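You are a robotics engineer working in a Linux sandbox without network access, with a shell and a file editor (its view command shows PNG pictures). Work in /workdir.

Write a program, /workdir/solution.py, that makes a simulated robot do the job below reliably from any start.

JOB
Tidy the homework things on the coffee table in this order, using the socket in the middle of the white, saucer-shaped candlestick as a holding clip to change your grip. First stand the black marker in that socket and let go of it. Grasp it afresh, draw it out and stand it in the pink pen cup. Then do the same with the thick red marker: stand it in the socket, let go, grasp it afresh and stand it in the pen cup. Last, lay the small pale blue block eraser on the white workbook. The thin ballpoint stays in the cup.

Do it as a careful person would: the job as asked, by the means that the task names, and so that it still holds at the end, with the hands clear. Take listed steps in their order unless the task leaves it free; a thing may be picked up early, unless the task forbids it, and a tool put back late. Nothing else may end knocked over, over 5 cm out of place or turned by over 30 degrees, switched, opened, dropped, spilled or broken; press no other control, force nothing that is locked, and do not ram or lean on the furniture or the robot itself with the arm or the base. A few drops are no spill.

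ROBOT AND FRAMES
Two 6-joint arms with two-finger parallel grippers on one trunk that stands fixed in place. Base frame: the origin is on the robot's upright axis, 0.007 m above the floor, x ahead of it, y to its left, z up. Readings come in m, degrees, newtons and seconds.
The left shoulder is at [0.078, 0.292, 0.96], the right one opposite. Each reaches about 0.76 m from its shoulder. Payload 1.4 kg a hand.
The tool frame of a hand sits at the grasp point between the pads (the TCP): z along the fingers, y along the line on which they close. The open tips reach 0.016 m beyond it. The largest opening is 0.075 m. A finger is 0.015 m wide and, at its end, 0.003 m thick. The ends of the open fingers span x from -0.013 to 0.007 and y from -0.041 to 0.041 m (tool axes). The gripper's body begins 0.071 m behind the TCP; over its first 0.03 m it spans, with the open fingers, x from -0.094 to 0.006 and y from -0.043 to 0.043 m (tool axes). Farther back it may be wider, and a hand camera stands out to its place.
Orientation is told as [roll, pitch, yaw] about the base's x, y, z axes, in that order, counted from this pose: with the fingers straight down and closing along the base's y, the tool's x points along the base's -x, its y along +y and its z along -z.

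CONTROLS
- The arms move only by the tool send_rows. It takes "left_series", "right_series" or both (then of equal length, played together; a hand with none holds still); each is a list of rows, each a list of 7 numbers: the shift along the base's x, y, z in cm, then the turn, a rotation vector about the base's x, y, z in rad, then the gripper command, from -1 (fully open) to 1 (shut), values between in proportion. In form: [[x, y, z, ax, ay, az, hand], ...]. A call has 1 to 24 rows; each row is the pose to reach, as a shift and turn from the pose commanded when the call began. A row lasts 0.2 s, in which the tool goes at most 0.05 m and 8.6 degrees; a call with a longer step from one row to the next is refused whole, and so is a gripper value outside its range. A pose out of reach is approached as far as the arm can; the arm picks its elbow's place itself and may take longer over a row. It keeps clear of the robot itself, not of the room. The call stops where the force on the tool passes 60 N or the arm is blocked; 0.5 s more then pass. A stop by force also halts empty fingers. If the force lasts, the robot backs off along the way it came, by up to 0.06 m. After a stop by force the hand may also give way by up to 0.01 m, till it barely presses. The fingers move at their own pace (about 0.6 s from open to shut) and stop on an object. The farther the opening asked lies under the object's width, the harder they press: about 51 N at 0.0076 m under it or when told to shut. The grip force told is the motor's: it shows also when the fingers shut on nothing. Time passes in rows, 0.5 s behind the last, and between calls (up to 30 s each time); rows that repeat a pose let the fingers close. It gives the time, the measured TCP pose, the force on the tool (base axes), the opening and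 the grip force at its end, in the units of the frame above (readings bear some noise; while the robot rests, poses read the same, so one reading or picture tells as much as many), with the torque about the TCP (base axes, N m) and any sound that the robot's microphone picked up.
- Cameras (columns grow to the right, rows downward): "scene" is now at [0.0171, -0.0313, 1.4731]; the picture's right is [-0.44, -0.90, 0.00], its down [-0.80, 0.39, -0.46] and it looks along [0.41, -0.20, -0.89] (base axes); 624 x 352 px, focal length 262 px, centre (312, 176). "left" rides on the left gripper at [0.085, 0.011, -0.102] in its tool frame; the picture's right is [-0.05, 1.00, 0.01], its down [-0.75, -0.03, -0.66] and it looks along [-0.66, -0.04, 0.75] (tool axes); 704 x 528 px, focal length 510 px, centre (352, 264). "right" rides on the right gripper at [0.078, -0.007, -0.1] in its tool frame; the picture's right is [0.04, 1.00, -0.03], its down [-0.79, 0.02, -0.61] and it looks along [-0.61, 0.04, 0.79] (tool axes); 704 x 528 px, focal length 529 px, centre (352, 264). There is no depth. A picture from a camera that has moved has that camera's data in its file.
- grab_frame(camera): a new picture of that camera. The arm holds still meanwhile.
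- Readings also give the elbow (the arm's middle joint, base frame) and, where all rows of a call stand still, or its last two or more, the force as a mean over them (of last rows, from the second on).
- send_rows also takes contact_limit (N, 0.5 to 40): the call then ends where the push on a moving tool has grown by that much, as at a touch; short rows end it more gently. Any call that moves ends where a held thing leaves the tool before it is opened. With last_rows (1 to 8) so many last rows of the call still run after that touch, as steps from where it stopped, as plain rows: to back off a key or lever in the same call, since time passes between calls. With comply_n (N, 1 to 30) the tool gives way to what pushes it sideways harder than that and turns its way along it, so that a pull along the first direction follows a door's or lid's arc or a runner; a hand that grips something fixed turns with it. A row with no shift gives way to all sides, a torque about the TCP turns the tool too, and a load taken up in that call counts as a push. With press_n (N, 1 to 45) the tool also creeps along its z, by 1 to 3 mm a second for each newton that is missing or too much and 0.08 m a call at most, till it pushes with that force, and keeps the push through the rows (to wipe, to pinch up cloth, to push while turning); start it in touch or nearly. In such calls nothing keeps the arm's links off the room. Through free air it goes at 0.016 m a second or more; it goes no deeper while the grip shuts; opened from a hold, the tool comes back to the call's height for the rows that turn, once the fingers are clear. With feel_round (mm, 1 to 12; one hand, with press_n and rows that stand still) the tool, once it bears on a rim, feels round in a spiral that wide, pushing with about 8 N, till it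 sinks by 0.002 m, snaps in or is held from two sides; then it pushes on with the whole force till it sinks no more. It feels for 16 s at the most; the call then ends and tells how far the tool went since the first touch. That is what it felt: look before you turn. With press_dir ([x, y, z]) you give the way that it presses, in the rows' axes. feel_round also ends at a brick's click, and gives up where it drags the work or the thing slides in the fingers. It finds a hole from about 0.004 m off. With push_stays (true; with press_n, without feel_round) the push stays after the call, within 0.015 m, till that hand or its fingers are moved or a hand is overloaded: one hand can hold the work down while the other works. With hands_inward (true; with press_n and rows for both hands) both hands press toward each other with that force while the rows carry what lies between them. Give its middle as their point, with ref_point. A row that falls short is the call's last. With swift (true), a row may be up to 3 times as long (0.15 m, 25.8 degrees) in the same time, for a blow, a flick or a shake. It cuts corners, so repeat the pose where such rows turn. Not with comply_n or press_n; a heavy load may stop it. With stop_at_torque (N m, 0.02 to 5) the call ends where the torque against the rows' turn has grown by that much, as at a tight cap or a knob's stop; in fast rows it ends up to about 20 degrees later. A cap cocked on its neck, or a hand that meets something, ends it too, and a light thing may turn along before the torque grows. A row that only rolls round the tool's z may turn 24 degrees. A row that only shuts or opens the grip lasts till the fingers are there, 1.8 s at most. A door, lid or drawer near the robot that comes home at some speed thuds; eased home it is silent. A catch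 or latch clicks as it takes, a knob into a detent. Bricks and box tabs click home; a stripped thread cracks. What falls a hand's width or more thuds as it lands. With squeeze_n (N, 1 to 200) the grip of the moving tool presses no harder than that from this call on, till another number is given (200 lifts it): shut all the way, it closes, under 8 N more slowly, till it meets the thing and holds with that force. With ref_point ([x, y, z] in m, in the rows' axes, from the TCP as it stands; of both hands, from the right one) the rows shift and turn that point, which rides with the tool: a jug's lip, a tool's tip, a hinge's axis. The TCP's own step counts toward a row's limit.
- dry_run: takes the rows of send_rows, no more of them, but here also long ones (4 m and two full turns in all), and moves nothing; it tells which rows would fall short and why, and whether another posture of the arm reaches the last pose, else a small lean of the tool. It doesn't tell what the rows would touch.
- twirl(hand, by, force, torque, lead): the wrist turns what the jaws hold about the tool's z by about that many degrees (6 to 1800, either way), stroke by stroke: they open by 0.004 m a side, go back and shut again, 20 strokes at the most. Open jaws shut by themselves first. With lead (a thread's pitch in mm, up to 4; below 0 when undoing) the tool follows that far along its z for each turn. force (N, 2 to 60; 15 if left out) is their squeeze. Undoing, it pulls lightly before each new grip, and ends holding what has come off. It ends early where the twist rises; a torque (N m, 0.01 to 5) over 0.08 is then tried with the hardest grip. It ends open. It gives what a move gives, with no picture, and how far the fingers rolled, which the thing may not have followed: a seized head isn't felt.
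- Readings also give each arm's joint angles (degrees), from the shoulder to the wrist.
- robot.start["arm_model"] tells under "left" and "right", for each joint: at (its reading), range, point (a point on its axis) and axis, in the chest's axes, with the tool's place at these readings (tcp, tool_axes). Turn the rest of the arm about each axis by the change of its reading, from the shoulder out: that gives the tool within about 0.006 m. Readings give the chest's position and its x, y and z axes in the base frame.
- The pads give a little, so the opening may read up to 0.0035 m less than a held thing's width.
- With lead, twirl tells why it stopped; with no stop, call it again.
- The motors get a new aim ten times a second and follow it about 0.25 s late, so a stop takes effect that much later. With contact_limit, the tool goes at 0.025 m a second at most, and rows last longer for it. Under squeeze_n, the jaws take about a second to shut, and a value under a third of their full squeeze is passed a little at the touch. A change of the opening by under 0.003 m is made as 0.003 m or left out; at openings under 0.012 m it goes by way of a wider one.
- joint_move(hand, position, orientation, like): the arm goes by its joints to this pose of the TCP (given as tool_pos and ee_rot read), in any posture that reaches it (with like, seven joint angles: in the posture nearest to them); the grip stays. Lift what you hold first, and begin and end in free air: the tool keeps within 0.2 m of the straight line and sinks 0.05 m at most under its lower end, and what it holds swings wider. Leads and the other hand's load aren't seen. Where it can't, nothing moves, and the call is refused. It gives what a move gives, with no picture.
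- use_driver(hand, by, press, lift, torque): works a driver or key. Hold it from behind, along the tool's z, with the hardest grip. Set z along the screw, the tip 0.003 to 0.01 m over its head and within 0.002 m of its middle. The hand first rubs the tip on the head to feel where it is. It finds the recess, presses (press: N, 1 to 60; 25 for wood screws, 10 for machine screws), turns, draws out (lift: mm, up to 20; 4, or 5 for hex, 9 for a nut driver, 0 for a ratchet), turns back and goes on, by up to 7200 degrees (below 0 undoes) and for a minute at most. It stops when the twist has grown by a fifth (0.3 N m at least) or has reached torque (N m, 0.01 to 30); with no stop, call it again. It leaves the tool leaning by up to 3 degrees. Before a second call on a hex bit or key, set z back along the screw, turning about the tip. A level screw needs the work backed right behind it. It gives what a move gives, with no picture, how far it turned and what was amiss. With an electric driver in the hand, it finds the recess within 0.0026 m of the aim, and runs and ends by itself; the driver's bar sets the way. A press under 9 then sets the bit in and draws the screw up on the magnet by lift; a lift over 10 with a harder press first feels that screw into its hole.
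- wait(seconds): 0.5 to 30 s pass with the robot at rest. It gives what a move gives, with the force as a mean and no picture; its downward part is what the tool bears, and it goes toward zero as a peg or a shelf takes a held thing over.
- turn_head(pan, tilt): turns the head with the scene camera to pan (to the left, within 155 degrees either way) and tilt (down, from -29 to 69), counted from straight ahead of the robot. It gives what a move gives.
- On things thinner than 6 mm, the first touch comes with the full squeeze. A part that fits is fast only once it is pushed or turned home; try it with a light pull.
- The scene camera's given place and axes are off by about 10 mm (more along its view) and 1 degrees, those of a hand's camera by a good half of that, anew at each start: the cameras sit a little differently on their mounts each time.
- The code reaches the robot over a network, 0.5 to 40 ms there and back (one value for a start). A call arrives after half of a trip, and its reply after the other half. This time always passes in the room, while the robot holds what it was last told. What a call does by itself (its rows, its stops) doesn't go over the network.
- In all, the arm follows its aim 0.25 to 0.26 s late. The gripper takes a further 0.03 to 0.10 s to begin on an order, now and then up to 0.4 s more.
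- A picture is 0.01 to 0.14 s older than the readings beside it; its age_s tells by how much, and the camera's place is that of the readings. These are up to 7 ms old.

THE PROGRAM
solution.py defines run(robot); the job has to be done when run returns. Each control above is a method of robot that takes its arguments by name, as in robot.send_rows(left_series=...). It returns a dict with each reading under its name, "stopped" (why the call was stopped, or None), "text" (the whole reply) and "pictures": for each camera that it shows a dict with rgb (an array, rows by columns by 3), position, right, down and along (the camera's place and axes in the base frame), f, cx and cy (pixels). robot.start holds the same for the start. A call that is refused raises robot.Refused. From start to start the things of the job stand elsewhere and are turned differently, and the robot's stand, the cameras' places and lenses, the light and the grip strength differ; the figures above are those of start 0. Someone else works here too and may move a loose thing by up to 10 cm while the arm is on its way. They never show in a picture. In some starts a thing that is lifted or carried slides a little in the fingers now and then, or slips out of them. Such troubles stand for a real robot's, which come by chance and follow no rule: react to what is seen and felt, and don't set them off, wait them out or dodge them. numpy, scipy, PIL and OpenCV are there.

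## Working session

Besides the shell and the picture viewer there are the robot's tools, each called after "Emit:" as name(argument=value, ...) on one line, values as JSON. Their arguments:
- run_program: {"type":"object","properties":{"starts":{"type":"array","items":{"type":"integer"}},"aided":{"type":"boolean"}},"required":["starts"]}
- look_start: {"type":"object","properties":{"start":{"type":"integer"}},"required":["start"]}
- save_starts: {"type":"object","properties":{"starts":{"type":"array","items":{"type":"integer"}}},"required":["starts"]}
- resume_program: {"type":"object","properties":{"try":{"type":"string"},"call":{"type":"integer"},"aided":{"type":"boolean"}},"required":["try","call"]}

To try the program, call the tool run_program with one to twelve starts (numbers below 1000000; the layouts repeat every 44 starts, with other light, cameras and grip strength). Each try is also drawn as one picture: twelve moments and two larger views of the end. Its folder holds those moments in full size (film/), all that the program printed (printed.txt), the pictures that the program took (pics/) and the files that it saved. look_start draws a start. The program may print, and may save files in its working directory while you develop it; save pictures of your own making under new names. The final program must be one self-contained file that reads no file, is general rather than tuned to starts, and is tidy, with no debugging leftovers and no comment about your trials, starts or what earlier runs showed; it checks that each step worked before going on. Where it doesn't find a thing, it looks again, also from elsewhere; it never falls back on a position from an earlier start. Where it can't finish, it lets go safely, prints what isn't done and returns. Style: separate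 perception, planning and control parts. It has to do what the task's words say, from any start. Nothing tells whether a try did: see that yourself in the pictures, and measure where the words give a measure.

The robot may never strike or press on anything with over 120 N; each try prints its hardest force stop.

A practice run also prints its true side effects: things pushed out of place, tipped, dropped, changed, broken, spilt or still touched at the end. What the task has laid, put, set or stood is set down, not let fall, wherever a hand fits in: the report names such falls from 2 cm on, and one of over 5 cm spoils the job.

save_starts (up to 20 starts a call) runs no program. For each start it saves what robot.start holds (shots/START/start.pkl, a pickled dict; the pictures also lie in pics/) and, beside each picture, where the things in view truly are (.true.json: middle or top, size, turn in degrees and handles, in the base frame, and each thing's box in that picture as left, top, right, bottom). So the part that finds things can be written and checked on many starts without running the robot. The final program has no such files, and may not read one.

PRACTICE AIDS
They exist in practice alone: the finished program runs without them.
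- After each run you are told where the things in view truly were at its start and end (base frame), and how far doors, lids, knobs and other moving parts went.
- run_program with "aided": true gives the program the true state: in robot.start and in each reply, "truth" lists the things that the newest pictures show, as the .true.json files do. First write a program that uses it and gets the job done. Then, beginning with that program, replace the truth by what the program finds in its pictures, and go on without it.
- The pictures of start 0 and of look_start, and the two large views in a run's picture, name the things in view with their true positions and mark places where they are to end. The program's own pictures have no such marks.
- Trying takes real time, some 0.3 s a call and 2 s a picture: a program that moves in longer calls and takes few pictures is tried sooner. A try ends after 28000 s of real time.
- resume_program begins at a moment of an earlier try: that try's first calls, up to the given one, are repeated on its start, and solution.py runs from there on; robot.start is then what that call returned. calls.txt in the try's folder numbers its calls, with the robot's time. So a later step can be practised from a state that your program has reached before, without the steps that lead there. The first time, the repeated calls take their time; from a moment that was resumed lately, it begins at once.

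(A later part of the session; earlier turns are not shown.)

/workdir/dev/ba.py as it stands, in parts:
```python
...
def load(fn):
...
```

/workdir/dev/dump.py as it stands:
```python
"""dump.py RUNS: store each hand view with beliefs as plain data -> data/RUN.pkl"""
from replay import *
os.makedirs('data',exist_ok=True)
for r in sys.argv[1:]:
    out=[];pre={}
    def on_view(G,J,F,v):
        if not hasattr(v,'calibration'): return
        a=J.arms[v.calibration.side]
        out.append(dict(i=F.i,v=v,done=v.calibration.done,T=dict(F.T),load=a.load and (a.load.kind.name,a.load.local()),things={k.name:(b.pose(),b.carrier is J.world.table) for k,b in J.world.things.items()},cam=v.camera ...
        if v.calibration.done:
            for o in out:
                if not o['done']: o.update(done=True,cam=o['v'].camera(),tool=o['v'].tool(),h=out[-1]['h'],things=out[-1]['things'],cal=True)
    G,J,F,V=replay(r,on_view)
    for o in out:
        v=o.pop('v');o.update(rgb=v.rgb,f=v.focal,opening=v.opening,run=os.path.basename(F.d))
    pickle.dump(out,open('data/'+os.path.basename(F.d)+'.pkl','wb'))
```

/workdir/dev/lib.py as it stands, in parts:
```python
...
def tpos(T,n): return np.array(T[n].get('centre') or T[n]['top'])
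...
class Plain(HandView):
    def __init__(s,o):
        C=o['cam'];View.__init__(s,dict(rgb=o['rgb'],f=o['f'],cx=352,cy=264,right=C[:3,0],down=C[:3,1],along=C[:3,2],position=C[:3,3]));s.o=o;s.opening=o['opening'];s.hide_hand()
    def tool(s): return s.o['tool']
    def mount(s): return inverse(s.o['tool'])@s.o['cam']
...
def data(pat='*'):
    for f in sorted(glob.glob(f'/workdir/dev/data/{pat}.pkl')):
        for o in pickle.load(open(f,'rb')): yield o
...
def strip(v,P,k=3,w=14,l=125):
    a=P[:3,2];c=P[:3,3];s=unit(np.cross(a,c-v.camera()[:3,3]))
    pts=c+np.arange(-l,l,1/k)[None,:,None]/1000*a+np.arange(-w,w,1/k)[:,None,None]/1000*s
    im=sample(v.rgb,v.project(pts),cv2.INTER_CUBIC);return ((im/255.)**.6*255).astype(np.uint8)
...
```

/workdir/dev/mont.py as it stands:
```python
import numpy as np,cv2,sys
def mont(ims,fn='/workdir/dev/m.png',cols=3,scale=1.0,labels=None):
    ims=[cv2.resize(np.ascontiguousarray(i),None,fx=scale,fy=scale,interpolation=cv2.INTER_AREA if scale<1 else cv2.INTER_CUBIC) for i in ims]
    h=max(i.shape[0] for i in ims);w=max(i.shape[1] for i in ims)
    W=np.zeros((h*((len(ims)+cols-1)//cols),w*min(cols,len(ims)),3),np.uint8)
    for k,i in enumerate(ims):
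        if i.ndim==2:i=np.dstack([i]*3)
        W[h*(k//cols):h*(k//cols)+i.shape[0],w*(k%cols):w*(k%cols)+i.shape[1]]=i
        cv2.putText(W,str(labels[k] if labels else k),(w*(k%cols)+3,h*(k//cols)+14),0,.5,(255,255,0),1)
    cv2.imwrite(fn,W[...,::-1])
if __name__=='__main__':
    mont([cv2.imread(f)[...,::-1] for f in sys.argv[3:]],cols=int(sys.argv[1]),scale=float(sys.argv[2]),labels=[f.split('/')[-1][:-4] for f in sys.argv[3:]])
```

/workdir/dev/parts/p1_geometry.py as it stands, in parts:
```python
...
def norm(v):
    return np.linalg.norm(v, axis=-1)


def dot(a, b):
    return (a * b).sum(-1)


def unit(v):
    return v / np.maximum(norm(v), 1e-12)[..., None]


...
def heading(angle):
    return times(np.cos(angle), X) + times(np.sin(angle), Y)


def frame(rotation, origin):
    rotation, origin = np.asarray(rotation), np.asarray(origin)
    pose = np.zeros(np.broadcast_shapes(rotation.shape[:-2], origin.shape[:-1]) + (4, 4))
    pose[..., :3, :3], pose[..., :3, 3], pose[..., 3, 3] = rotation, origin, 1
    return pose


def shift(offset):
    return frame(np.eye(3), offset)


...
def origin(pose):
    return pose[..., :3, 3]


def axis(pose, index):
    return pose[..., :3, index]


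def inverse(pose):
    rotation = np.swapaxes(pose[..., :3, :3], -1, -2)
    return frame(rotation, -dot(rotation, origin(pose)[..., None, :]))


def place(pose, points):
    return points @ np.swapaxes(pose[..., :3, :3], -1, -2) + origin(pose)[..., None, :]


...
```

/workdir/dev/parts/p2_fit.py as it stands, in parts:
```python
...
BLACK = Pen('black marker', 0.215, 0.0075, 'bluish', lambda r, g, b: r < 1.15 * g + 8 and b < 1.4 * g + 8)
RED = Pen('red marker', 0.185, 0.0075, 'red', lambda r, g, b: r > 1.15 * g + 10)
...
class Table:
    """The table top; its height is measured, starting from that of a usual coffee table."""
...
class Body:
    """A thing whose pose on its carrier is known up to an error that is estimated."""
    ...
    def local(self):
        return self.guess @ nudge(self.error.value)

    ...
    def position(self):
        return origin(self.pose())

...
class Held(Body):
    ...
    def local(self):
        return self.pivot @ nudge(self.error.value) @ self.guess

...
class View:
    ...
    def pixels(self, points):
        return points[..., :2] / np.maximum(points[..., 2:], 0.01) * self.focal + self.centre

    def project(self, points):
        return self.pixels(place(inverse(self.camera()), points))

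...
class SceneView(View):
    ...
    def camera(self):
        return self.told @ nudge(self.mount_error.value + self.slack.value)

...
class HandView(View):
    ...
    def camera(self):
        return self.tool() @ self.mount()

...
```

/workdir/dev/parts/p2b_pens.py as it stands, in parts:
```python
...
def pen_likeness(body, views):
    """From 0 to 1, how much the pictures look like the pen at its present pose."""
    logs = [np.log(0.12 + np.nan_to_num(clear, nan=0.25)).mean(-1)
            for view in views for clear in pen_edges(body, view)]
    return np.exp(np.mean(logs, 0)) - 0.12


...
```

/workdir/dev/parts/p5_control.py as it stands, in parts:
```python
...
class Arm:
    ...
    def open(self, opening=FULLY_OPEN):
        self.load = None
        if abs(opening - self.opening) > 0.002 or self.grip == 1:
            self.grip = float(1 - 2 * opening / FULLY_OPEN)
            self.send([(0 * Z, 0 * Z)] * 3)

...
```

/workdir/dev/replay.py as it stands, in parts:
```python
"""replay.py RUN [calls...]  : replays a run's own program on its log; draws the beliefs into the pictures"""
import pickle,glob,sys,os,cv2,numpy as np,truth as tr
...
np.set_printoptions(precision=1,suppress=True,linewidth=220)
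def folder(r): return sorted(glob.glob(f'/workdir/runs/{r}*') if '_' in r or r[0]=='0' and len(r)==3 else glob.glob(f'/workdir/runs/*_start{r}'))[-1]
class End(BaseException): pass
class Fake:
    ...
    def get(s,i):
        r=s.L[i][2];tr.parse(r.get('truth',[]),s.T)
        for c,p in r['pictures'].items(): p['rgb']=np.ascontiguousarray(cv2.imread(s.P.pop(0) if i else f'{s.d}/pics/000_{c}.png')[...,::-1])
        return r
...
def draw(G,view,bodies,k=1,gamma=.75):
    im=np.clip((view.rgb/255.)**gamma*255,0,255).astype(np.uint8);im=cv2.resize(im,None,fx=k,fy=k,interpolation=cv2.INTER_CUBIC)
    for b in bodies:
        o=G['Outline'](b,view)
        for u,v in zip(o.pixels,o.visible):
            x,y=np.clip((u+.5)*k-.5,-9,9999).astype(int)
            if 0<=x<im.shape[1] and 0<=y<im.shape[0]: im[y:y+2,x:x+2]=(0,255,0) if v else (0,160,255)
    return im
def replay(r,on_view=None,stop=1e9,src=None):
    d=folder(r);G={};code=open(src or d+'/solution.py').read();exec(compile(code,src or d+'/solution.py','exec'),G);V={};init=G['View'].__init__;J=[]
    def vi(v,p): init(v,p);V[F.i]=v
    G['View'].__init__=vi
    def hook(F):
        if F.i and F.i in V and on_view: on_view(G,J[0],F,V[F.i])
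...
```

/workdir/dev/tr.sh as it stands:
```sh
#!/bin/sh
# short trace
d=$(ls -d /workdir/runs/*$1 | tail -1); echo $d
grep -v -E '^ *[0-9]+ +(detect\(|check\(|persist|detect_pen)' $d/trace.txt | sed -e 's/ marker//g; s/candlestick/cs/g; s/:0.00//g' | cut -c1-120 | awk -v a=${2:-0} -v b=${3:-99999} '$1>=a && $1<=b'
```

View /workdir/dev/m.png

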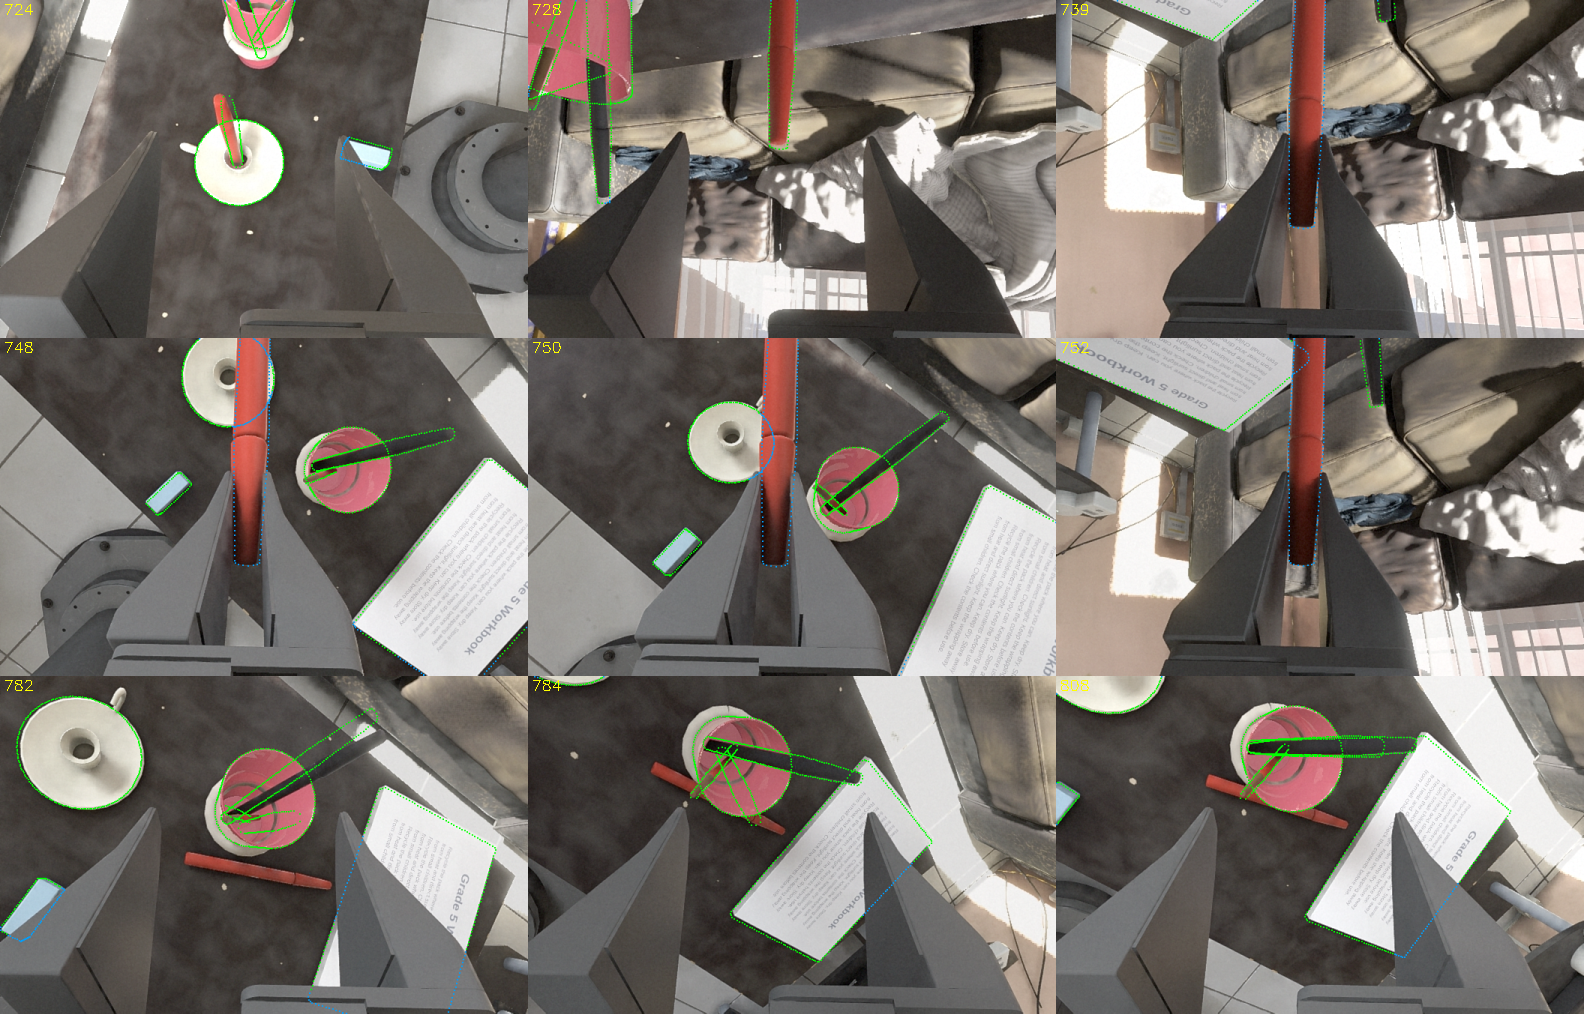

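```bash
cd /workdir/dev; export OMP_NUM_THREADS=1; (python dump.py 012_start16 012_start23 012_start0 >/dev/null &  python dump.py 012_start4 012_start5 012_start2 > /dev/null; wait); ls -la data; cat > t_err.py <<'E'
from lib import *
def taxis(t):
    y,ti=np.radians(t['yaw']),np.radians(t['tilt']);return np.sin(ti)*heading(y-np.pi/2)+np.cos(ti)*Z
if __name__=='__main__':
  for o in data(sys.argv[1] if len(sys.argv)>1 else '*'):
    if not o['load'] or 'marker' not in o['load'][0]: continue
    n=o['load'][0].split()[0];t=o['T'].get(n)
    if not t: continue
    P=o['tool']@o['load'][1];oc=o['things']['pen cup'][0][:3,3]-tpos(o['T'],'pen cup')+0.0625*Z;os_=o['things']['candlestick'][0][:3,3]-tpos(o['T'],'white candlestick_top')+.005*Z
    print(o['run'],o['i'],n,'err',(P[:3,3]-t['centre'])*1e3,'cup',oc*1e3,'cs',os_*1e3,'axis',P[:3,2]*57.3,'tilt %.1f'%np.degrees(np.arccos(P[2,2])),t['tilt'],t['yaw'],'slant %.1f'%np.degrees(np.arctan2(o['load'][1][0,2],-o['load'][1][2,2])))
E
python t_err.py '012*'
```

```text
total 398492
drwxr-xr-x 2 agent agent      4096 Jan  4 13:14 .
drwxr-xr-x 5 agent agent      4096 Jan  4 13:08 ..
-rw-r--r-- 1 agent agent  12291586 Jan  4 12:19 010_start23.pkl
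-rw-r--r-- 1 agent agent  16764177 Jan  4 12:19 011_start0.pkl
-rw-r--r-- 1 agent agent  22353948 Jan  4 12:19 011_start16.pkl
-rw-r--r-- 1 agent agent  30182661 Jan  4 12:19 011_start4.pkl
-rw-r--r-- 1 agent agent 118504723 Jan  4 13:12 012_start16.pkl
-rw-r--r-- 1 agent agent  63726100 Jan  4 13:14 012_start23.pkl
-rw-r--r-- 1 agent agent  84966832 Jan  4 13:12 012_start4.pkl
-rw-r--r-- 1 agent agent  59246661 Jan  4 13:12 012_start5.pkl
012_start16 404 black err [13.1 -4.7 -5.3] cup [ 7.3 -5.6 -0.7] cs [ 8.7 -7.5 -0.9] axis [-0.3  0.9 57.3] tilt 0.9 1 11.0 slant 61.0
012_start16 407 black err [12.6 -4.3 -6.1] cup [ 7.3 -5.6 -0.7] cs [ 8.7 -7.5 -0.9] axis [ 0.3 -0.4 57.3] tilt 0.5 0 11.0 slant 61.0
012_start16 410 black err [11.6 -5.2 -5.4] cup [ 7.3 -5.6 -0.7] cs [ 8.7 -7.5 -0.9] axis [-0.3  0.3 57.3] tilt 0.4 0 11.0 slant 61.0
012_start16 447 black err [ 19.4 -12.2  -3. ] cup [ 7.4 -5.5 -1.1] cs [10.9 -7.4 -1.6] axis [-2.   6.8 56.9] tilt 7.1 5 7.0 slant -34.9
012_start16 696 red err [12.  -5.8 -9.2] cup [ 6.9 -5.   0.1] cs [10.9 -7.4 -1. ] axis [ 1.2 -0.1 57.3] tilt 1.2 1 158.0 slant 49.5
012_start16 699 red err [11.4 -5.7 -8.7] cup [ 6.9 -5.   0.1] cs [10.9 -7.4 -1. ] axis [-0.6  0.2 57.3] tilt 0.6 0 157.0 slant 49.1
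012_start16 702 red err [10.9 -5.  -8.3] cup [ 6.9 -5.   0.1] cs [10.9 -7.4 -1. ] axis [-0.5 -0.  57.3] tilt 0.5 0 157.0 slant 49.1
012_start16 739 red err [ 21.5 -15.1  -0.3] cup [ 6.8 -4.7 -0.1] cs [ 9.1 -5.9 -1.3] axis [-13.    3.3  55.7] tilt 13.6 6 140.0 slant -27.6
012_start16 748 red err [  7.5  -9.9 -16. ] cup [ 7.1 -5.1  0. ] cs [ 9.1 -5.9 -1.1] axis [-36.5 -32.3  30.1] tilt 58.3 72 35.0 slant -27.6
012_start16 750 red err [  9.5  -6.5 -16.5] cup [ 7.  -5.3  0.1] cs [ 9.1 -5.9 -1.2] axis [-46.1 -32.2  11. ] tilt 78.9 92 -125.0 slant -27.6
012_start16 752 red err [ 23.8 -14.6  -4.3] cup [ 7.  -5.3  0.1] cs [ 9.1 -5.9 -1.2] axis [-5.3 -0.7 57.1] tilt 5.3 11 140.0 slant -27.1
012_start23 49 black err [-8.5 -1.6 -9.7] cup [-13.1  -1.   -1.6] cs [-14.1  -2.6  -0.7] axis [ 0.4 -3.5 57.2] tilt 3.5 3 62.0 slant 61.6
012_start23 52 black err [-9.4 -1.5 -9.5] cup [-13.1  -1.   -1.6] cs [-14.1  -2.6  -0.7] axis [-0.6 -3.3 57.2] tilt 3.3 4 62.0 slant 61.3
012_start23 55 black err [ -9.   -1.1 -10.2] cup [-13.1  -1.   -1.6] cs [-14.1  -2.6  -0.7] axis [ 0.1 -3.1 57.2] tilt 3.1 3 62.0 slant 61.3
012_start23 94 black err [-10.2  -1.2  -2.4] cup [-13.3  -0.6  -1. ] cs [-12.2  -1.8  -0.6] axis [-6.4  1.1 56.9] tilt 6.5 7 59.0 slant 0.4
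012_start23 142 red err [-10.6  -0.2  -8.6] cup [-11.5  -1.3   0.8] cs [-12.2  -1.8   0.1] axis [ 0.3 -0.1 57.3] tilt 0.3 2 49.0 slant 54.7
012_start23 145 red err [-9.4 -1.8 -8.7] cup [-11.5  -1.3   0.8] cs [-12.2  -1.8   0.1] axis [-0.4 -0.3 57.3] tilt 0.5 2 49.0 slant 54.7
012_start23 148 red err [-9.6 -1.6 -8.6] cup [-11.5  -1.3   0.8] cs [-12.2  -1.8   0.1] axis [-0.  -0.2 57.3] tilt 0.2 2 49.0 slant 54.7
012_start23 152 red err [-9.5 -2.1 -7.8] cup [-11.5  -1.3   0.8] cs [-12.2  -1.8   0.1] axis [-0.3  0.3 57.3] tilt 0.5 2 50.0 slant 54.3
012_start23 156 red err [-9.6 -1.3 -8. ] cup [-11.5  -1.3   0.8] cs [-12.2  -1.8   0.1] axis [ 0.2 -0.  57.3] tilt 0.2 1 50.0 slant 54.0
012_start23 159 red err [-11.2   0.8  -5.7] cup [-11.5  -1.3   0.8] cs [-12.2  -1.8   0.1] axis [ 0.  -0.3 57.3] tilt 0.3 1 50.0 slant 54.0
012_start23 164 red err [-11.4  -1.1  -5.4] cup [-11.5  -1.4   0.8] cs [-12.2   0.4   0.2] axis [ 27.3 -11.2  49.1] tilt 30.9 30 56.0 slant 54.0
012_start23 166 red err [-10.9   0.2  -5.4] cup [-11.5  -1.4   0.8] cs [-12.2   0.4   0.2] axis [ 0.4  0.2 57.3] tilt 0.4 1 50.0 slant 54.0
012_start23 169 red err [-11.    0.8  -6. ] cup [-11.5  -1.4   0.8] cs [-12.2   0.4   0.2] axis [ 0.2 -0.7 57.3] tilt 0.7 1 50.0 slant 54.4
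012_start23 172 red err [-11.4  -0.4  -5.5] cup [-11.5  -1.4   0.8] cs [-12.2   0.4   0.2] axis [ 0.1  0.1 57.3] tilt 0.1 1 50.0 slant 54.4
012_start23 176 red err [-10.4  -0.3  -4.9] cup [-11.5  -1.4   0.8] cs [-12.2   0.4   0.2] axis [-0.4  0.3 57.3] tilt 0.5 2 51.0 slant 54.0
012_start23 180 red err [-10.9  -1.7  -3.3] cup [-11.5  -1.4   0.8] cs [-12.2   0.4   0.2] axis [-0.2  0.3 57.3] tilt 0.4 1 50.0 slant 53.6
012_start23 183 red err [-11.8   0.5  -5.7] cup [-11.5  -1.4   0.8] cs [-12.2   0.4   0.2] axis [ 0.1  0.3 57.3] tilt 0.3 1 50.0 slant 53.6
012_start23 189 red err [-7.7  0.  -6.5] cup [-11.5  -1.2   0.8] cs [-11.6   0.3   0.4] axis [  3.9 -27.4  50.2] tilt 28.9 29 20.0 slant 53.6
012_start23 191 red err [-10.9  -0.2  -5.9] cup [-11.5  -1.2   0.8] cs [-11.6   0.3   0.4] axis [ 1.1 -1.  57.3] tilt 1.5 1 50.0 slant 54.8
012_start23 194 red err [-10.9   0.8  -5.9] cup [-11.5  -1.2   0.8] cs [-11.6   0.3   0.4] axis [-0.5 -0.2 57.3] tilt 0.5 2 51.0 slant 54.4
012_start23 197 red err [-12.3   1.4  -4.8] cup [-11.5  -1.2   0.8] cs [-11.6   0.3   0.4] axis [-0.5  0.3 57.3] tilt 0.6 2 51.0 slant 54.0
012_start23 235 red err [-7.9 -2.4 -6.9] cup [-11.4  -0.7   0.3] cs [-13.   -1.7  -0.3] axis [ 3.6 -2.  57.1] tilt 4.2 3 25.0 slant 0.6
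012_start23 243 red err [-6.7 -0.1 -5.3] cup [-11.6  -0.8   0.2] cs [-13.   -1.7  -0.4] axis [ 7.2  8.1 56.3] tilt 10.9 10 78.0 slant 0.6
012_start23 245 red err [-6.2 -1.2 -5.7] cup [-11.7  -0.4   0.4] cs [-13.   -1.7  -0.2] axis [ 1.2 -5.1 57.1] tilt 5.2 5 70.0 slant 0.6
012_start23 247 red err [-7.1 -1.5 -6.4] cup [-11.9  -0.6   0.4] cs [-13.   -1.7  -0.2] axis [ 2. -5. 57.] tilt 5.4 5 50.0 slant 1.0
012_start4 99 black err [  2.7 -12.7   1. ] cup [ -4.5 -13.8   1. ] cs [ -1.3 -13.    1.8] axis [ -0.2   0.1 -57.3] tilt 179.7 179 162.0 slant -118.0
012_start4 102 black err [ 1.2 -8.6 -0.4] cup [ -4.5 -13.8   1. ] cs [ -1.3 -13.    1.8] axis [ 12.4 -37.1 -41.8] tilt 136.9 136 -53.0 slant -118.0
012_start4 105 black err [  2.3 -10.8   6.1] cup [ -4.5 -13.8   1. ] cs [ -1.3 -13.    1.8] axis [ -0.6   2.5 -57.2] tilt 177.4 179 162.0 slant -115.6
012_start4 108 black err [  2.7 -11.5   5.5] cup [ -4.5 -13.8   1. ] cs [ -1.3 -13.    1.8] axis [  0.6  -0.  -57.3] tilt 179.4 178 163.0 slant -115.6
012_start4 111 black err [  3.  -11.2   5.6] cup [ -4.5 -13.8   1. ] cs [ -1.3 -13.    1.8] axis [  0.2  -0.1 -57.3] tilt 179.8 179 163.0 slant -115.6
012_start4 243 red err [  1.6 -11.6  -1.9] cup [ -4.  -13.4   1.3] cs [ -0.8 -17.5 -12.1] axis [ 0.2 -0.4 57.3] tilt 0.5 1 -152.0 slant 62.0
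012_start4 246 red err [  2.  -11.5  -2.3] cup [ -4.  -13.4   1.3] cs [  1.2 -21.5 -19.1] axis [ 0.2 -0.1 57.3] tilt 0.2 1 -151.0 slant 62.0
012_start4 249 red err [  1.2 -13.7  -1.5] cup [ -4.  -13.4   1.3] cs [  2.2 -23.5 -21.1] axis [-0.5 -0.2 57.3] tilt 0.6 1 -150.0 slant 62.0
012_start4 258 red err [ -0.3 -13.8  -1. ] cup [ -4.  -13.4   1.3] cs [ -2.1 -14.2   1.5] axis [ 26.2 -18.7  47.4] tilt 34.3 33 -146.0 slant 62.0
012_start4 260 red err [ 2.3 -7.9  0.1] cup [ -4.  -13.4   1.4] cs [ -1.6 -13.5   1.4] axis [-25.  -30.1  41.8] tilt 43.1 43 174.0 slant 62.0
012_start4 262 red err [  2.  -12.3  -3.4] cup [ -4.  -13.4   1.4] cs [ -1.6 -13.5   1.4] axis [ 0.2 -0.6 57.3] tilt 0.6 1 -151.0 slant 62.0
012_start4 265 red err [  1.2 -14.4  -3.1] cup [ -4.  -13.4   1.4] cs [ -1.6 -13.5   1.4] axis [ 0.3 -0.5 57.3] tilt 0.6 1 -151.0 slant 62.6
012_start4 268 red err [  1.7 -13.7  -2.1] cup [ -4.  -13.4   1.4] cs [ -1.6 -13.5   1.4] axis [-0.3  0.5 57.3] tilt 0.6 1 -151.0 slant 62.4
012_start4 278 red err [  1.9 -10.4  -1.4] cup [ -3.9 -13.5   1.2] cs [ -2.3 -13.8   1.2] axis [ -8.8 -37.6  42.4] tilt 42.3 42 169.0 slant 62.4
012_start4 280 red err [  2.4 -11.   -3.5] cup [ -3.9 -13.5   1.2] cs [ -2.3 -13.8   1.2] axis [ 0.4 -2.2 57.3] tilt 2.3 1 -151.0 slant 64.0
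012_start4 283 red err [  1.8 -13.9  -2. ] cup [ -3.9 -13.5   1.2] cs [ -2.3 -13.8   1.2] axis [-0.2  1.7 57.3] tilt 1.7 2 -152.0 slant 62.4
012_start4 286 red err [  1.7 -13.8  -2.5] cup [ -3.9 -13.5   1.2] cs [ -2.3 -13.8   1.2] axis [-0.3 -0.1 57.3] tilt 0.3 1 -151.0 slant 62.4
012_start4 329 red err [ -1.5 -12.   -1.7] cup [ -3.8 -13.5   1.1] cs [  0.4 -12.4   1.1] axis [-2.7  4.3 57.1] tilt 5.0 6 -127.0 slant 11.1
012_start5 64 black err [ 3.7 -1.8 -2.4] cup [-0.5 -0.9 -2.2] cs [-0.8 -2.1 -1.3] axis [ 0.5 -0.1 57.3] tilt 0.5 1 12.0 slant 61.9
012_start5 66 black err [-1.8 -2.8 -2.8] cup [-0.4 -1.  -2. ] cs [-0.6 -2.1 -1.3] axis [-48.1  -3.   31. ] tilt 57.3 57 -81.0 slant 61.9
012_start5 68 black err [ 3.4 -1.3 -9.8] cup [-0.4 -1.  -2. ] cs [-0.6 -2.1 -1.3] axis [ 0.1 -1.2 57.3] tilt 1.2 1 11.0 slant 62.3
012_start5 71 black err [  3.3  -2.8 -10. ] cup [-0.4 -1.  -2. ] cs [-0.6 -2.1 -1.3] axis [ 0.   0.5 57.3] tilt 0.5 2 11.0 slant 62.3
012_start5 74 black err [  3.  -4. -10.] cup [-0.4 -1.  -2. ] cs [-0.6 -2.1 -1.3] axis [ 0.4  0.2 57.3] tilt 0.4 1 12.0 slant 62.3
012_start5 112 black err [ 3.8 -1.4 -2.6] cup [-0.2 -1.  -2. ] cs [ 4.  -0.7 -2.1] axis [ 1.4  5.2 57. ] tilt 5.4 6 48.0 slant 10.3
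012_start5 159 red err [ 3.3 -2.3 -0.9] cup [ 3.2 -2.7 -1. ] cs [ 4.  -0.7 -1.8] axis [ 0.6  0.1 57.3] tilt 0.6 0 33.0 slant 61.5
012_start5 161 red err [ 3.6 -2.4 -1.1] cup [ 3.2 -2.7 -1. ] cs [-0.6  0.5 -2. ] axis [16.8 -4.  54.6] tilt 17.5 17 40.0 slant 61.5
012_start5 163 red err [ 3.1 -1.6 -5.8] cup [ 3.2 -2.7 -1. ] cs [-0.6  0.5 -2. ] axis [ 0.5 -0.5 57.3] tilt 0.7 1 33.0 slant 61.7
012_start5 166 red err [ 2.5 -3.  -7.3] cup [ 3.2 -2.7 -1. ] cs [-0.6  0.5 -2. ] axis [-0.2 -0.2 57.3] tilt 0.3 2 33.0 slant 61.7
012_start5 169 red err [ 2.1 -2.6 -7.9] cup [ 3.2 -2.7 -1. ] cs [-0.6  0.5 -2. ] axis [-0.3 -0.1 57.3] tilt 0.3 2 33.0 slant 61.7
012_start5 206 red err [ 4.4 -3.6 -1.9] cup [ 3.  -2.4 -1. ] cs [ 0.7 -0.7 -2. ] axis [ 0.5 -5.  57.1] tilt 5.0 6 -75.0 slant 11.4bash:  3946 Killed                     python dump.py 012_start4 012_start5 012_start2 > /dev/null
bash:  3945 Killed                     python dump.py 012_start16 012_start23 012_start0 > /dev/null
```

```bash
cd /workdir/dev; export OMP_NUM_THREADS=1; free -g | head -2; cat > ins.py <<'E'
from replay import *
if __name__=='__main__':
  ims=[];lab=[];last={}
  def on_view(G,J,F,v):
    W=J.world
    if not hasattr(W,'_p'):
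        W._p=1;f=W.detect_socket
        def g(view,known,r): x=f(view,known,r);last['s']=(view,x or known,bool(x));return x
        W.detect_socket=g
    for s in W.sightings: s.view.cache.clear()
    if 's' not in last or last['s'][0] is not v: return
    a=J.arms[v.calibration.side];c=last['s'][1];Se=c.position()
    m=[G['Body'](G['SOCKET'],c,np.eye(4),[0]*6)];im=draw(G,v,m+[a.load,c],k=4,gamma=1.1);u=(v.project(Se[None]+[0,0,.03])[0]*4).astype(int);ims.append(im[max(0,u[1]-220):u[1]+130,u[0]-130:u[0]+130]);lab.append(f'{F.d[-7:]} {F.i} {last["s"][2]}')
  for r in sys.argv[1:]:
    r,_,stop=r.partition(':');G,J,F,V=replay(r,on_view,int(stop or 1e9));del G,J,F,V
  mont(ims,cols=4 if len(ims)<9 else 7,labels=lab,scale=1 if len(ims)<9 else .85)
E
python ins.py 012_start4:290
```

```text
               total        used        free      shared  buff/cache   available
Mem:               3           0           3           0           0           3
Trying again: the candlestick is not seen where it was.
Trying again: the black marker is not seen where it was.
Trying again: the red marker did not go into the socket.
Trying again: the red marker did not go into the socket.
```

View /workdir/dev/m.png

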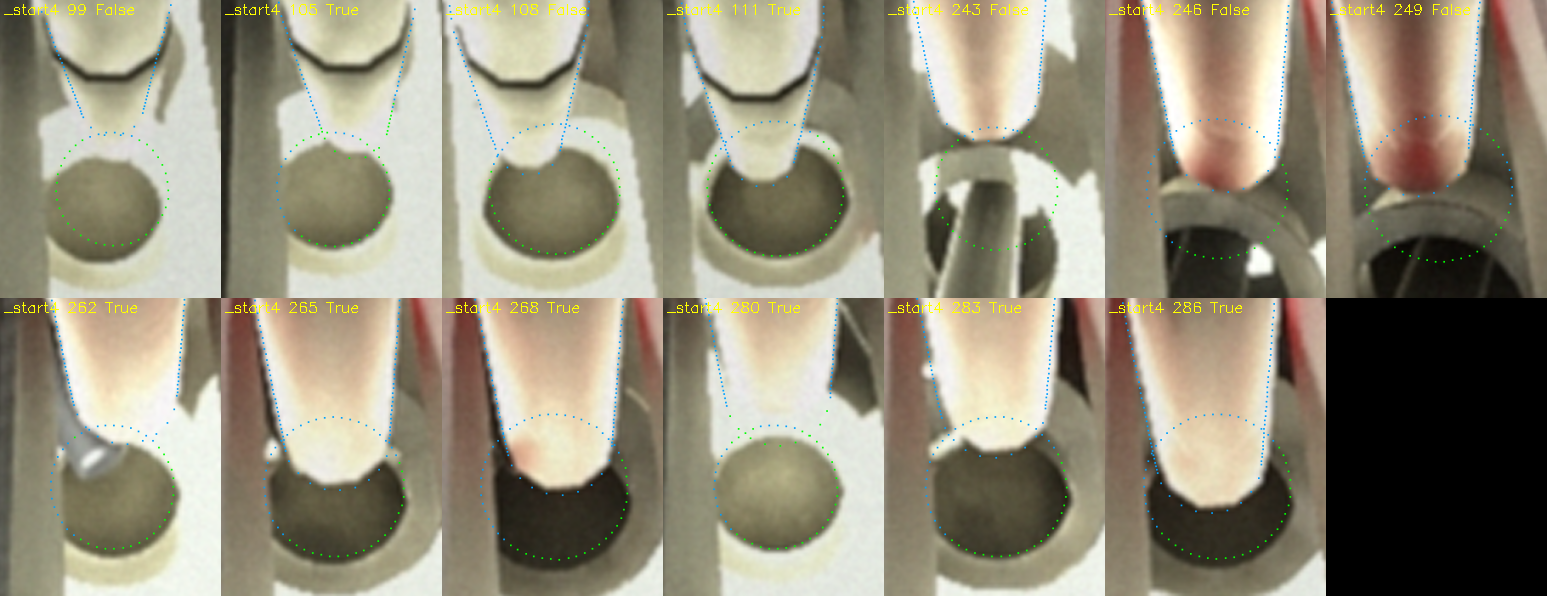

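```bash
cd /workdir/dev; export OMP_NUM_THREADS=1; ./tr.sh 012_start23 130 290 | grep -v "ballpoint pen cup True" | cut -c1-90; python ins.py 012_start23:160 012_start5:170 >/dev/null
```

```text
/workdir/runs/012_start23
132   touch_down(right) -> -0.0018
137   grasp(right red:0.50)
139   deliver(right)
142    detect_socket(cs 0.0160) -> cs
142    measure_held(red) -> red:0.46 [0.72 0.18 0.  ]
145    detect_socket(cs 0.0030) -> cs
145    measure_held(red) -> red:0.47 [0.74 0.24 0.  ]
148    detect_socket(cs 0.0030) -> cs
148    measure_held(red) -> red:0.47 [0.8  0.24 0.  ]
152    detect_socket(cs 0.0030) -> cs
152    measure_held(red) -> red:0.43 [0.79 0.3  0.  ]
156    detect_socket(cs 0.0030) -> cs
156    measure_held(red) -> red:0.45 [0.79 0.39 0.  ]
159    detect_socket(cs 0.0030) -> cs
159    measure_held(red) -> red:0.46 [0.84 0.34 0.  ]
162    find(cs) -> True
166    detect_socket(cs 0.0160) -> cs
166    measure_held(red:0.46) -> red:0.48 [0.69 0.23 0.  ]
169    detect_socket(cs 0.0030) -> cs
169    measure_held(red:0.46) -> red:0.51 [0.76 0.28 0.  ]
172    detect_socket(cs 0.0030) -> cs
172    measure_held(red:0.46) -> red:0.52 [0.78 0.38 0.  ]
176    detect_socket(cs 0.0030) -> cs
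176    measure_held(red:0.46) -> red:0.50 [0.82 0.39 0.  ]
180    detect_socket(cs 0.0030) -> cs
180    measure_held(red:0.46) -> red:0.50 [0.8  0.37 0.  ]
183    detect_socket(cs 0.0030) -> cs
183    measure_held(red:0.46) -> red:0.48 [0.78 0.33 0.  ]
187    find(cs) -> True
191    detect_socket(cs 0.0160) -> cs
191    measure_held(red:0.48) -> red:0.45 [0.36 0.33 0.  ]
194    detect_socket(cs 0.0030) -> cs
194    measure_held(red:0.48) -> red:0.45 [0.77 0.4  0.  ]
197    detect_socket(cs 0.0030) -> cs
197    measure_held(red:0.48) -> red:0.49 [0.83 0.44 0.  ]
199    touch_down(right 0.0120 [-0. -0. -1.]) -> inf
206    touch_down(right 0.0200 [-0. -0. -1.]) -> 0.0062
218  advance_marker(red) -> False
218   locate(red) -> cs
218    find_standing(red cs) -> True
222     detect_standing(red cs True) -> red:0.68
222   plan_regrasp(red) -> 0.0115 right
224   track_pen(red) -> True
228   grasp(right red:0.69)
233   deliver(right)
235    measure_held(red) -> red:0.70 [0.71 0.36 0.78]
237    touch_down(right 0.0250 [-0.1   0.04 -0.99]) -> -0.1192
241    find_standing(ballpoint pen cup) -> True
245     detect_standing(black pen cup True) -> black:0.56
247    measure_held(red:0.70) -> red:0.68 [0.58 0.44 0.79]
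249    touch_down(right 0.0250 [-0.05  0.08 -1.  ]) -> 0.0064
274  advance_marker(red) -> True
274   locate(red) -> pen cup
274    find_standing(red pen cup) -> True
278     detect_standing(red pen cup True) -> red:0.59
278     detect_standing(black pen cup True) -> black:0.68
278  advance_eraser() -> True
278   find(workbook) -> True
280   find(eraser) -> True
282   plan_pick(eraser) -> 0.0120 right
288   touch_down(right) -> inf
```

View /workdir/dev/m.png

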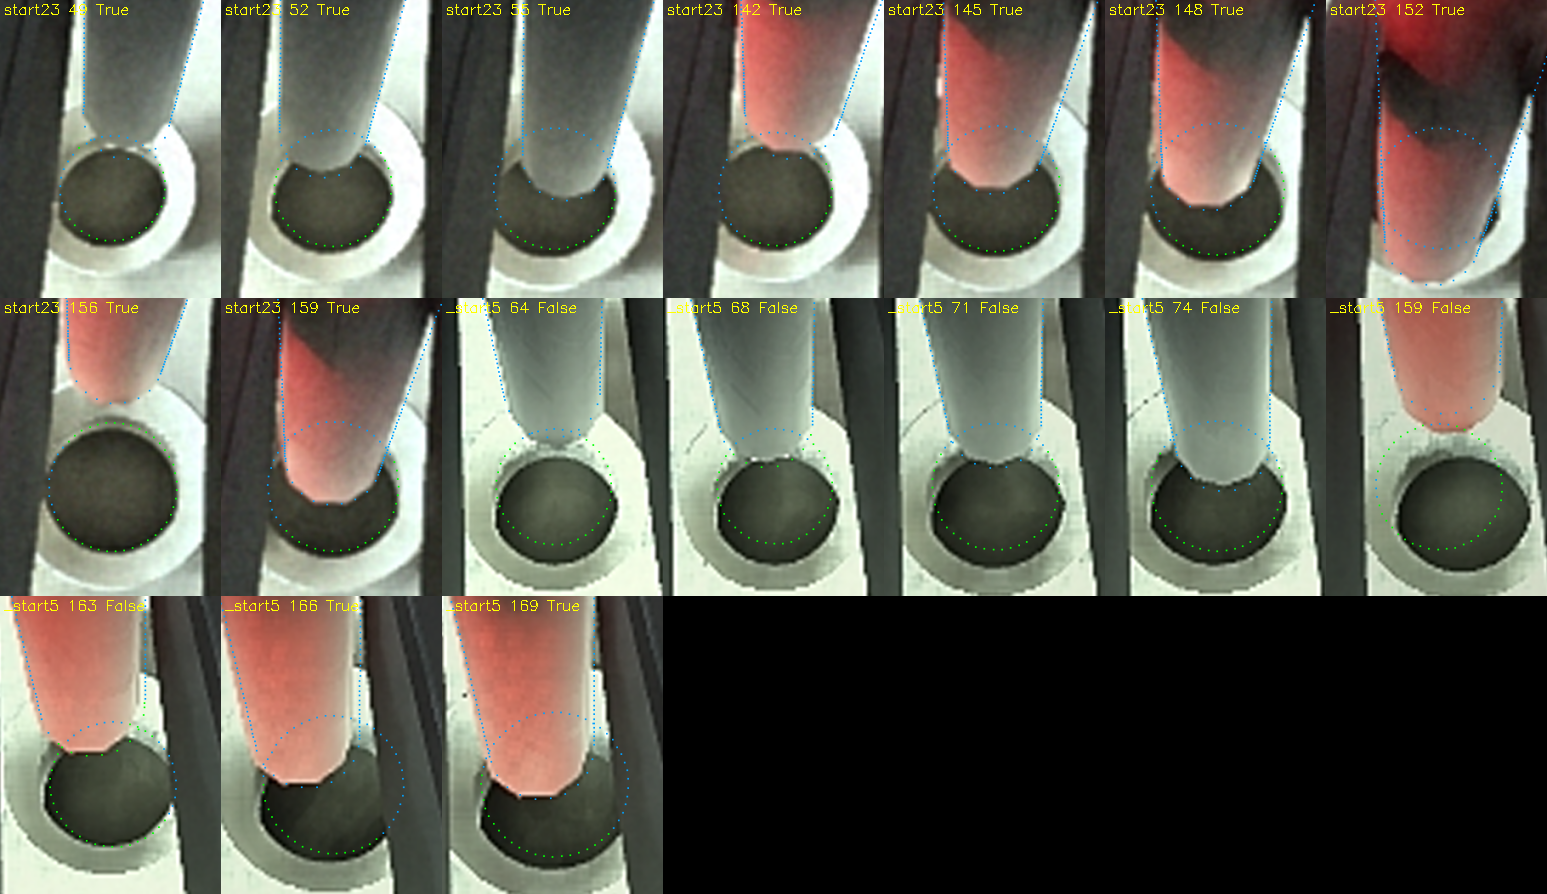

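```bash
cd /workdir/dev; export OMP_NUM_THREADS=1; python - <<'E'
s=open('replay.py').read()
s=s.replace("for c,p in r['pictures'].items(): p['rgb']=np.ascontiguousarray(cv2.imread(s.P.pop(0) if i else f'{s.d}/pics/000_{c}.png')[...,::-1])",
"for c,p in r['pictures'].items(): s.file=s.P.pop(0) if i else f'{s.d}/pics/000_{c}.png';p['rgb']=np.ascontiguousarray(cv2.imread(s.file)[...,::-1])")
s=s.replace("def vi(v,p): init(v,p);V[F.i]=v","""def vi(v,p):
        init(v,p);V[F.i]=v;v.file=F.file
        for w in list(V.values())[:-8]: getattr(w,'cache',{}).clear()""")
open('replay.py','w').write(s)
s=open('dump.py').read()
s=s.replace("        a=J.arms[v.calibration.side]\n","""        a=J.arms[v.calibration.side]
        if not hasattr(G['Arm'],'_p'):
            A=G['Arm'];A._p=1;f=A.grasp
            def g(s,*x,**k): r=f(s,*x,**k);pre[s.side]=s.load.local(),F.i;return r
            A.grasp=g
""")
s=s.replace("T=dict(F.T),","T=dict(F.T),side=a.side,q=v.joints,prior=a.load and pre[a.side],")
s=s.replace("o.update(rgb=v.rgb,","o.update(file=v.file,")
open('dump.py','w').write(s)
s=open('lib.py').read()
s=s.replace("dict(rgb=o['rgb'],","dict(rgb=np.ascontiguousarray(cv2.imread(o['file'])[...,::-1]),")
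open('lib.py','w').write(s)
E
rm data/*; time (python dump.py 012_start16 012_start23 012_start0 010_start23 >/dev/null &  python dump.py 012_start4 012_start5 012_start2 011_start0 011_start4 011_start16 > /dev/null; wait); ls -la data
```

```text
total 1348
drwxr-xr-x 2 agent agent   4096 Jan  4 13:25 .
drwxr-xr-x 5 agent agent   4096 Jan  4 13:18 ..
-rw-r--r-- 1 agent agent  26020 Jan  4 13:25 010_start23.pkl
-rw-r--r-- 1 agent agent  38555 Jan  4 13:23 011_start0.pkl
-rw-r--r-- 1 agent agent  53082 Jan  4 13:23 011_start16.pkl
-rw-r--r-- 1 agent agent  76758 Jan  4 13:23 011_start4.pkl
-rw-r--r-- 1 agent agent 307596 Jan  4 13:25 012_start0.pkl
-rw-r--r-- 1 agent agent 310259 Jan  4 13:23 012_start16.pkl
-rw-r--r-- 1 agent agent 168988 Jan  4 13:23 012_start23.pkl
-rw-r--r-- 1 agent agent 223539 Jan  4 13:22 012_start4.pkl
-rw-r--r-- 1 agent agent 149645 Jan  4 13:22 012_start5.pkl
real	3m57.546s
user	6m13.295s
sys	0m4.377s
```

```bash
cd /workdir/dev; export OMP_NUM_THREADS=1; sed -i "s|^def folder(r): return |def folder(r): return f'/workdir/runs/{r}' if os.path.isdir(f'/workdir/runs/{r}') else |" replay.py; (python dump.py 012_start2 >/dev/null &) ; cat > t_prof.py <<'E'
from lib import *
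ims=[];lab=[]
for pen in (BLACK,RED):
  for run in ('012_start16','012_start4','012_start5','012_start23'):
    S=[]
    for o in data(run):
        if o.get('cal') or o['load'] or pen.name not in o['things'] or not o['things'][pen.name][1]: continue
        P=o['things'][pen.name][0];v=Plain(o);d=origin(P)-origin(v.camera())
        if norm(d)>.3 or abs(dot(unit(d),axis(P,2)))>.3: continue
        b=Body(pen,Table(),shift(-.43*Z)@P,[1]*6)
        if pen_likeness(b,[v])<.55: continue
        S.append(strip(v,P,k=6,w=11,l=115).astype(float))
    if S:
        im=np.mean(S,0);lo,hi=np.percentile(im,[1,97]);im=np.clip((im-lo)/(hi-lo)*255,0,255).astype(np.uint8)
        for p in np.vstack([pen.flanks.reshape(-1,3),pen.marks.reshape(-1,3)]): im[int((p[1]*1e3+11)*6),int((p[2]*1e3+115)*6)]=0,255,0
        ims.append(im);lab.append(f'{run} {len(S)}')
mont(ims,cols=1,labels=lab)
E
python t_prof.py
```

```text
(no output)
```

View /workdir/dev/m.png

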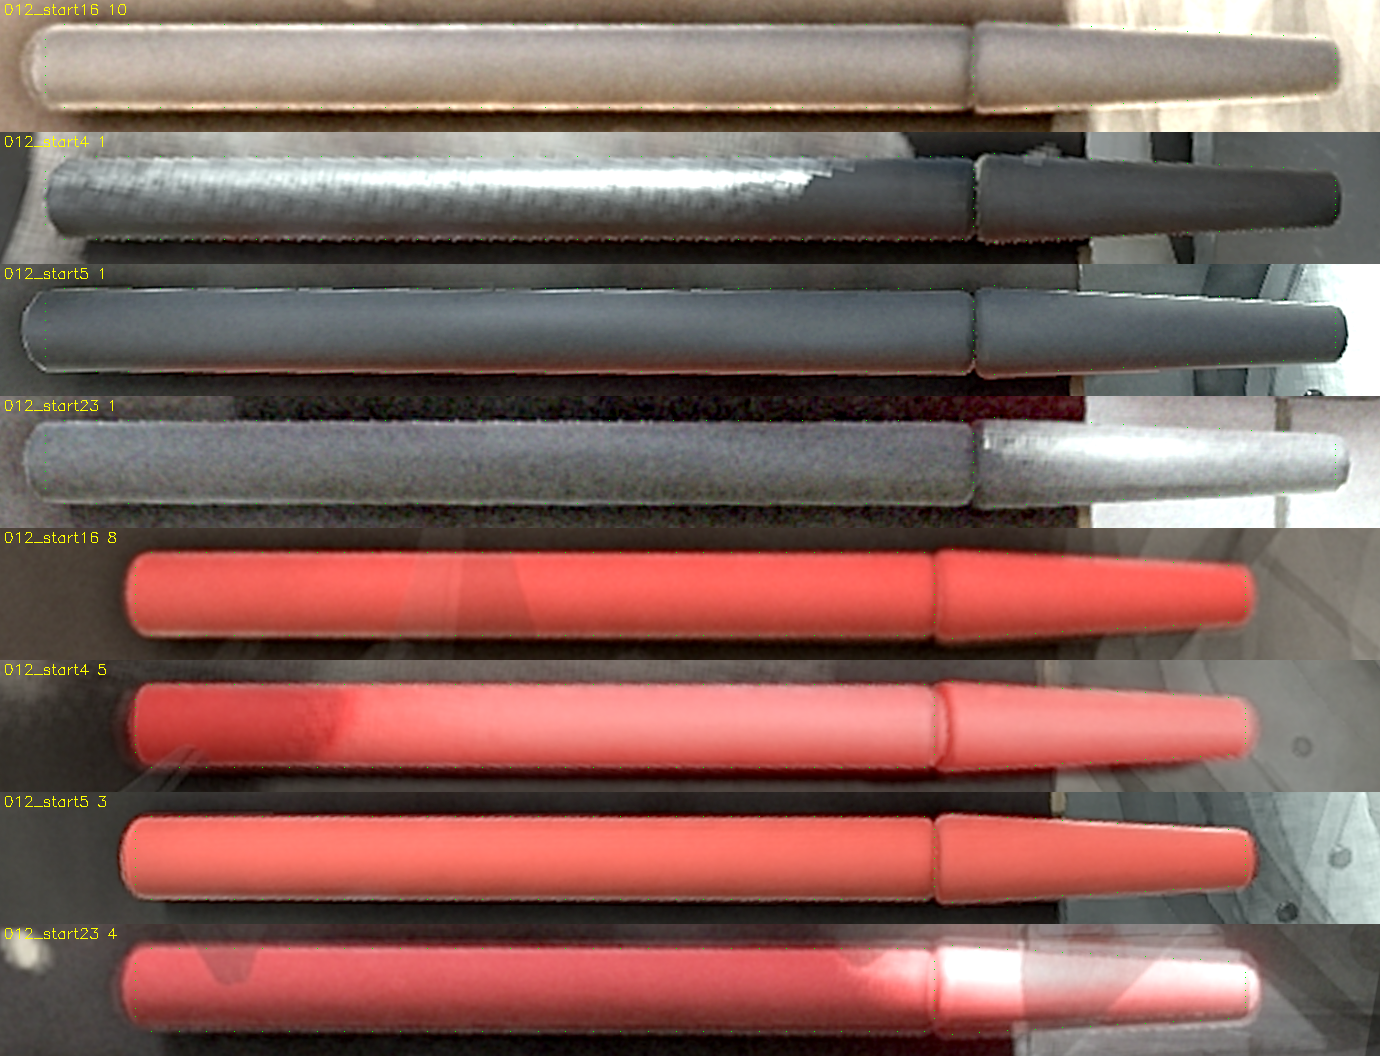

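```bash
cd /workdir/dev; export OMP_NUM_THREADS=1; cat > t_prof2.py <<'E'
from lib import *
ims=[];lab=[];seen=set()
for o in list(data('012*'))[::-1]:
    if not o['load'] or 'marker' not in o['load'][0] or (o['run'],o['prior'][1]) in seen: continue
    seen.add((o['run'],o['prior'][1]));pen=BLACK if 'black' in o['load'][0] else RED
    v=Plain(o);im=((v.rgb/255.)**.7*255).astype(np.uint8).copy()
    for L,col in ((o['prior'][0],(0,255,0)),(o['load'][1],(255,255,0))):
        C=inverse(v.mount())@L;m,a=origin(C),axis(C,2);f=unit(dot(m,a)*a-m);F=frame(np.stack([f,np.cross(a,f),a],-1),m)
        for p in v.pixels(place(F,np.vstack([pen.flanks.reshape(-1,3),pen.marks.reshape(-1,3)]))): cv2.circle(im,tuple(np.clip(p,-99,999).round().astype(int)),1,col,-1)
    ims.append(im[:420,252:452]);lab.append(f"{o['run'][9:]} {o['i']}")
mont(ims,cols=8,labels=lab,scale=1.15)
E
python t_prof2.py
```

```text
(no output)
```

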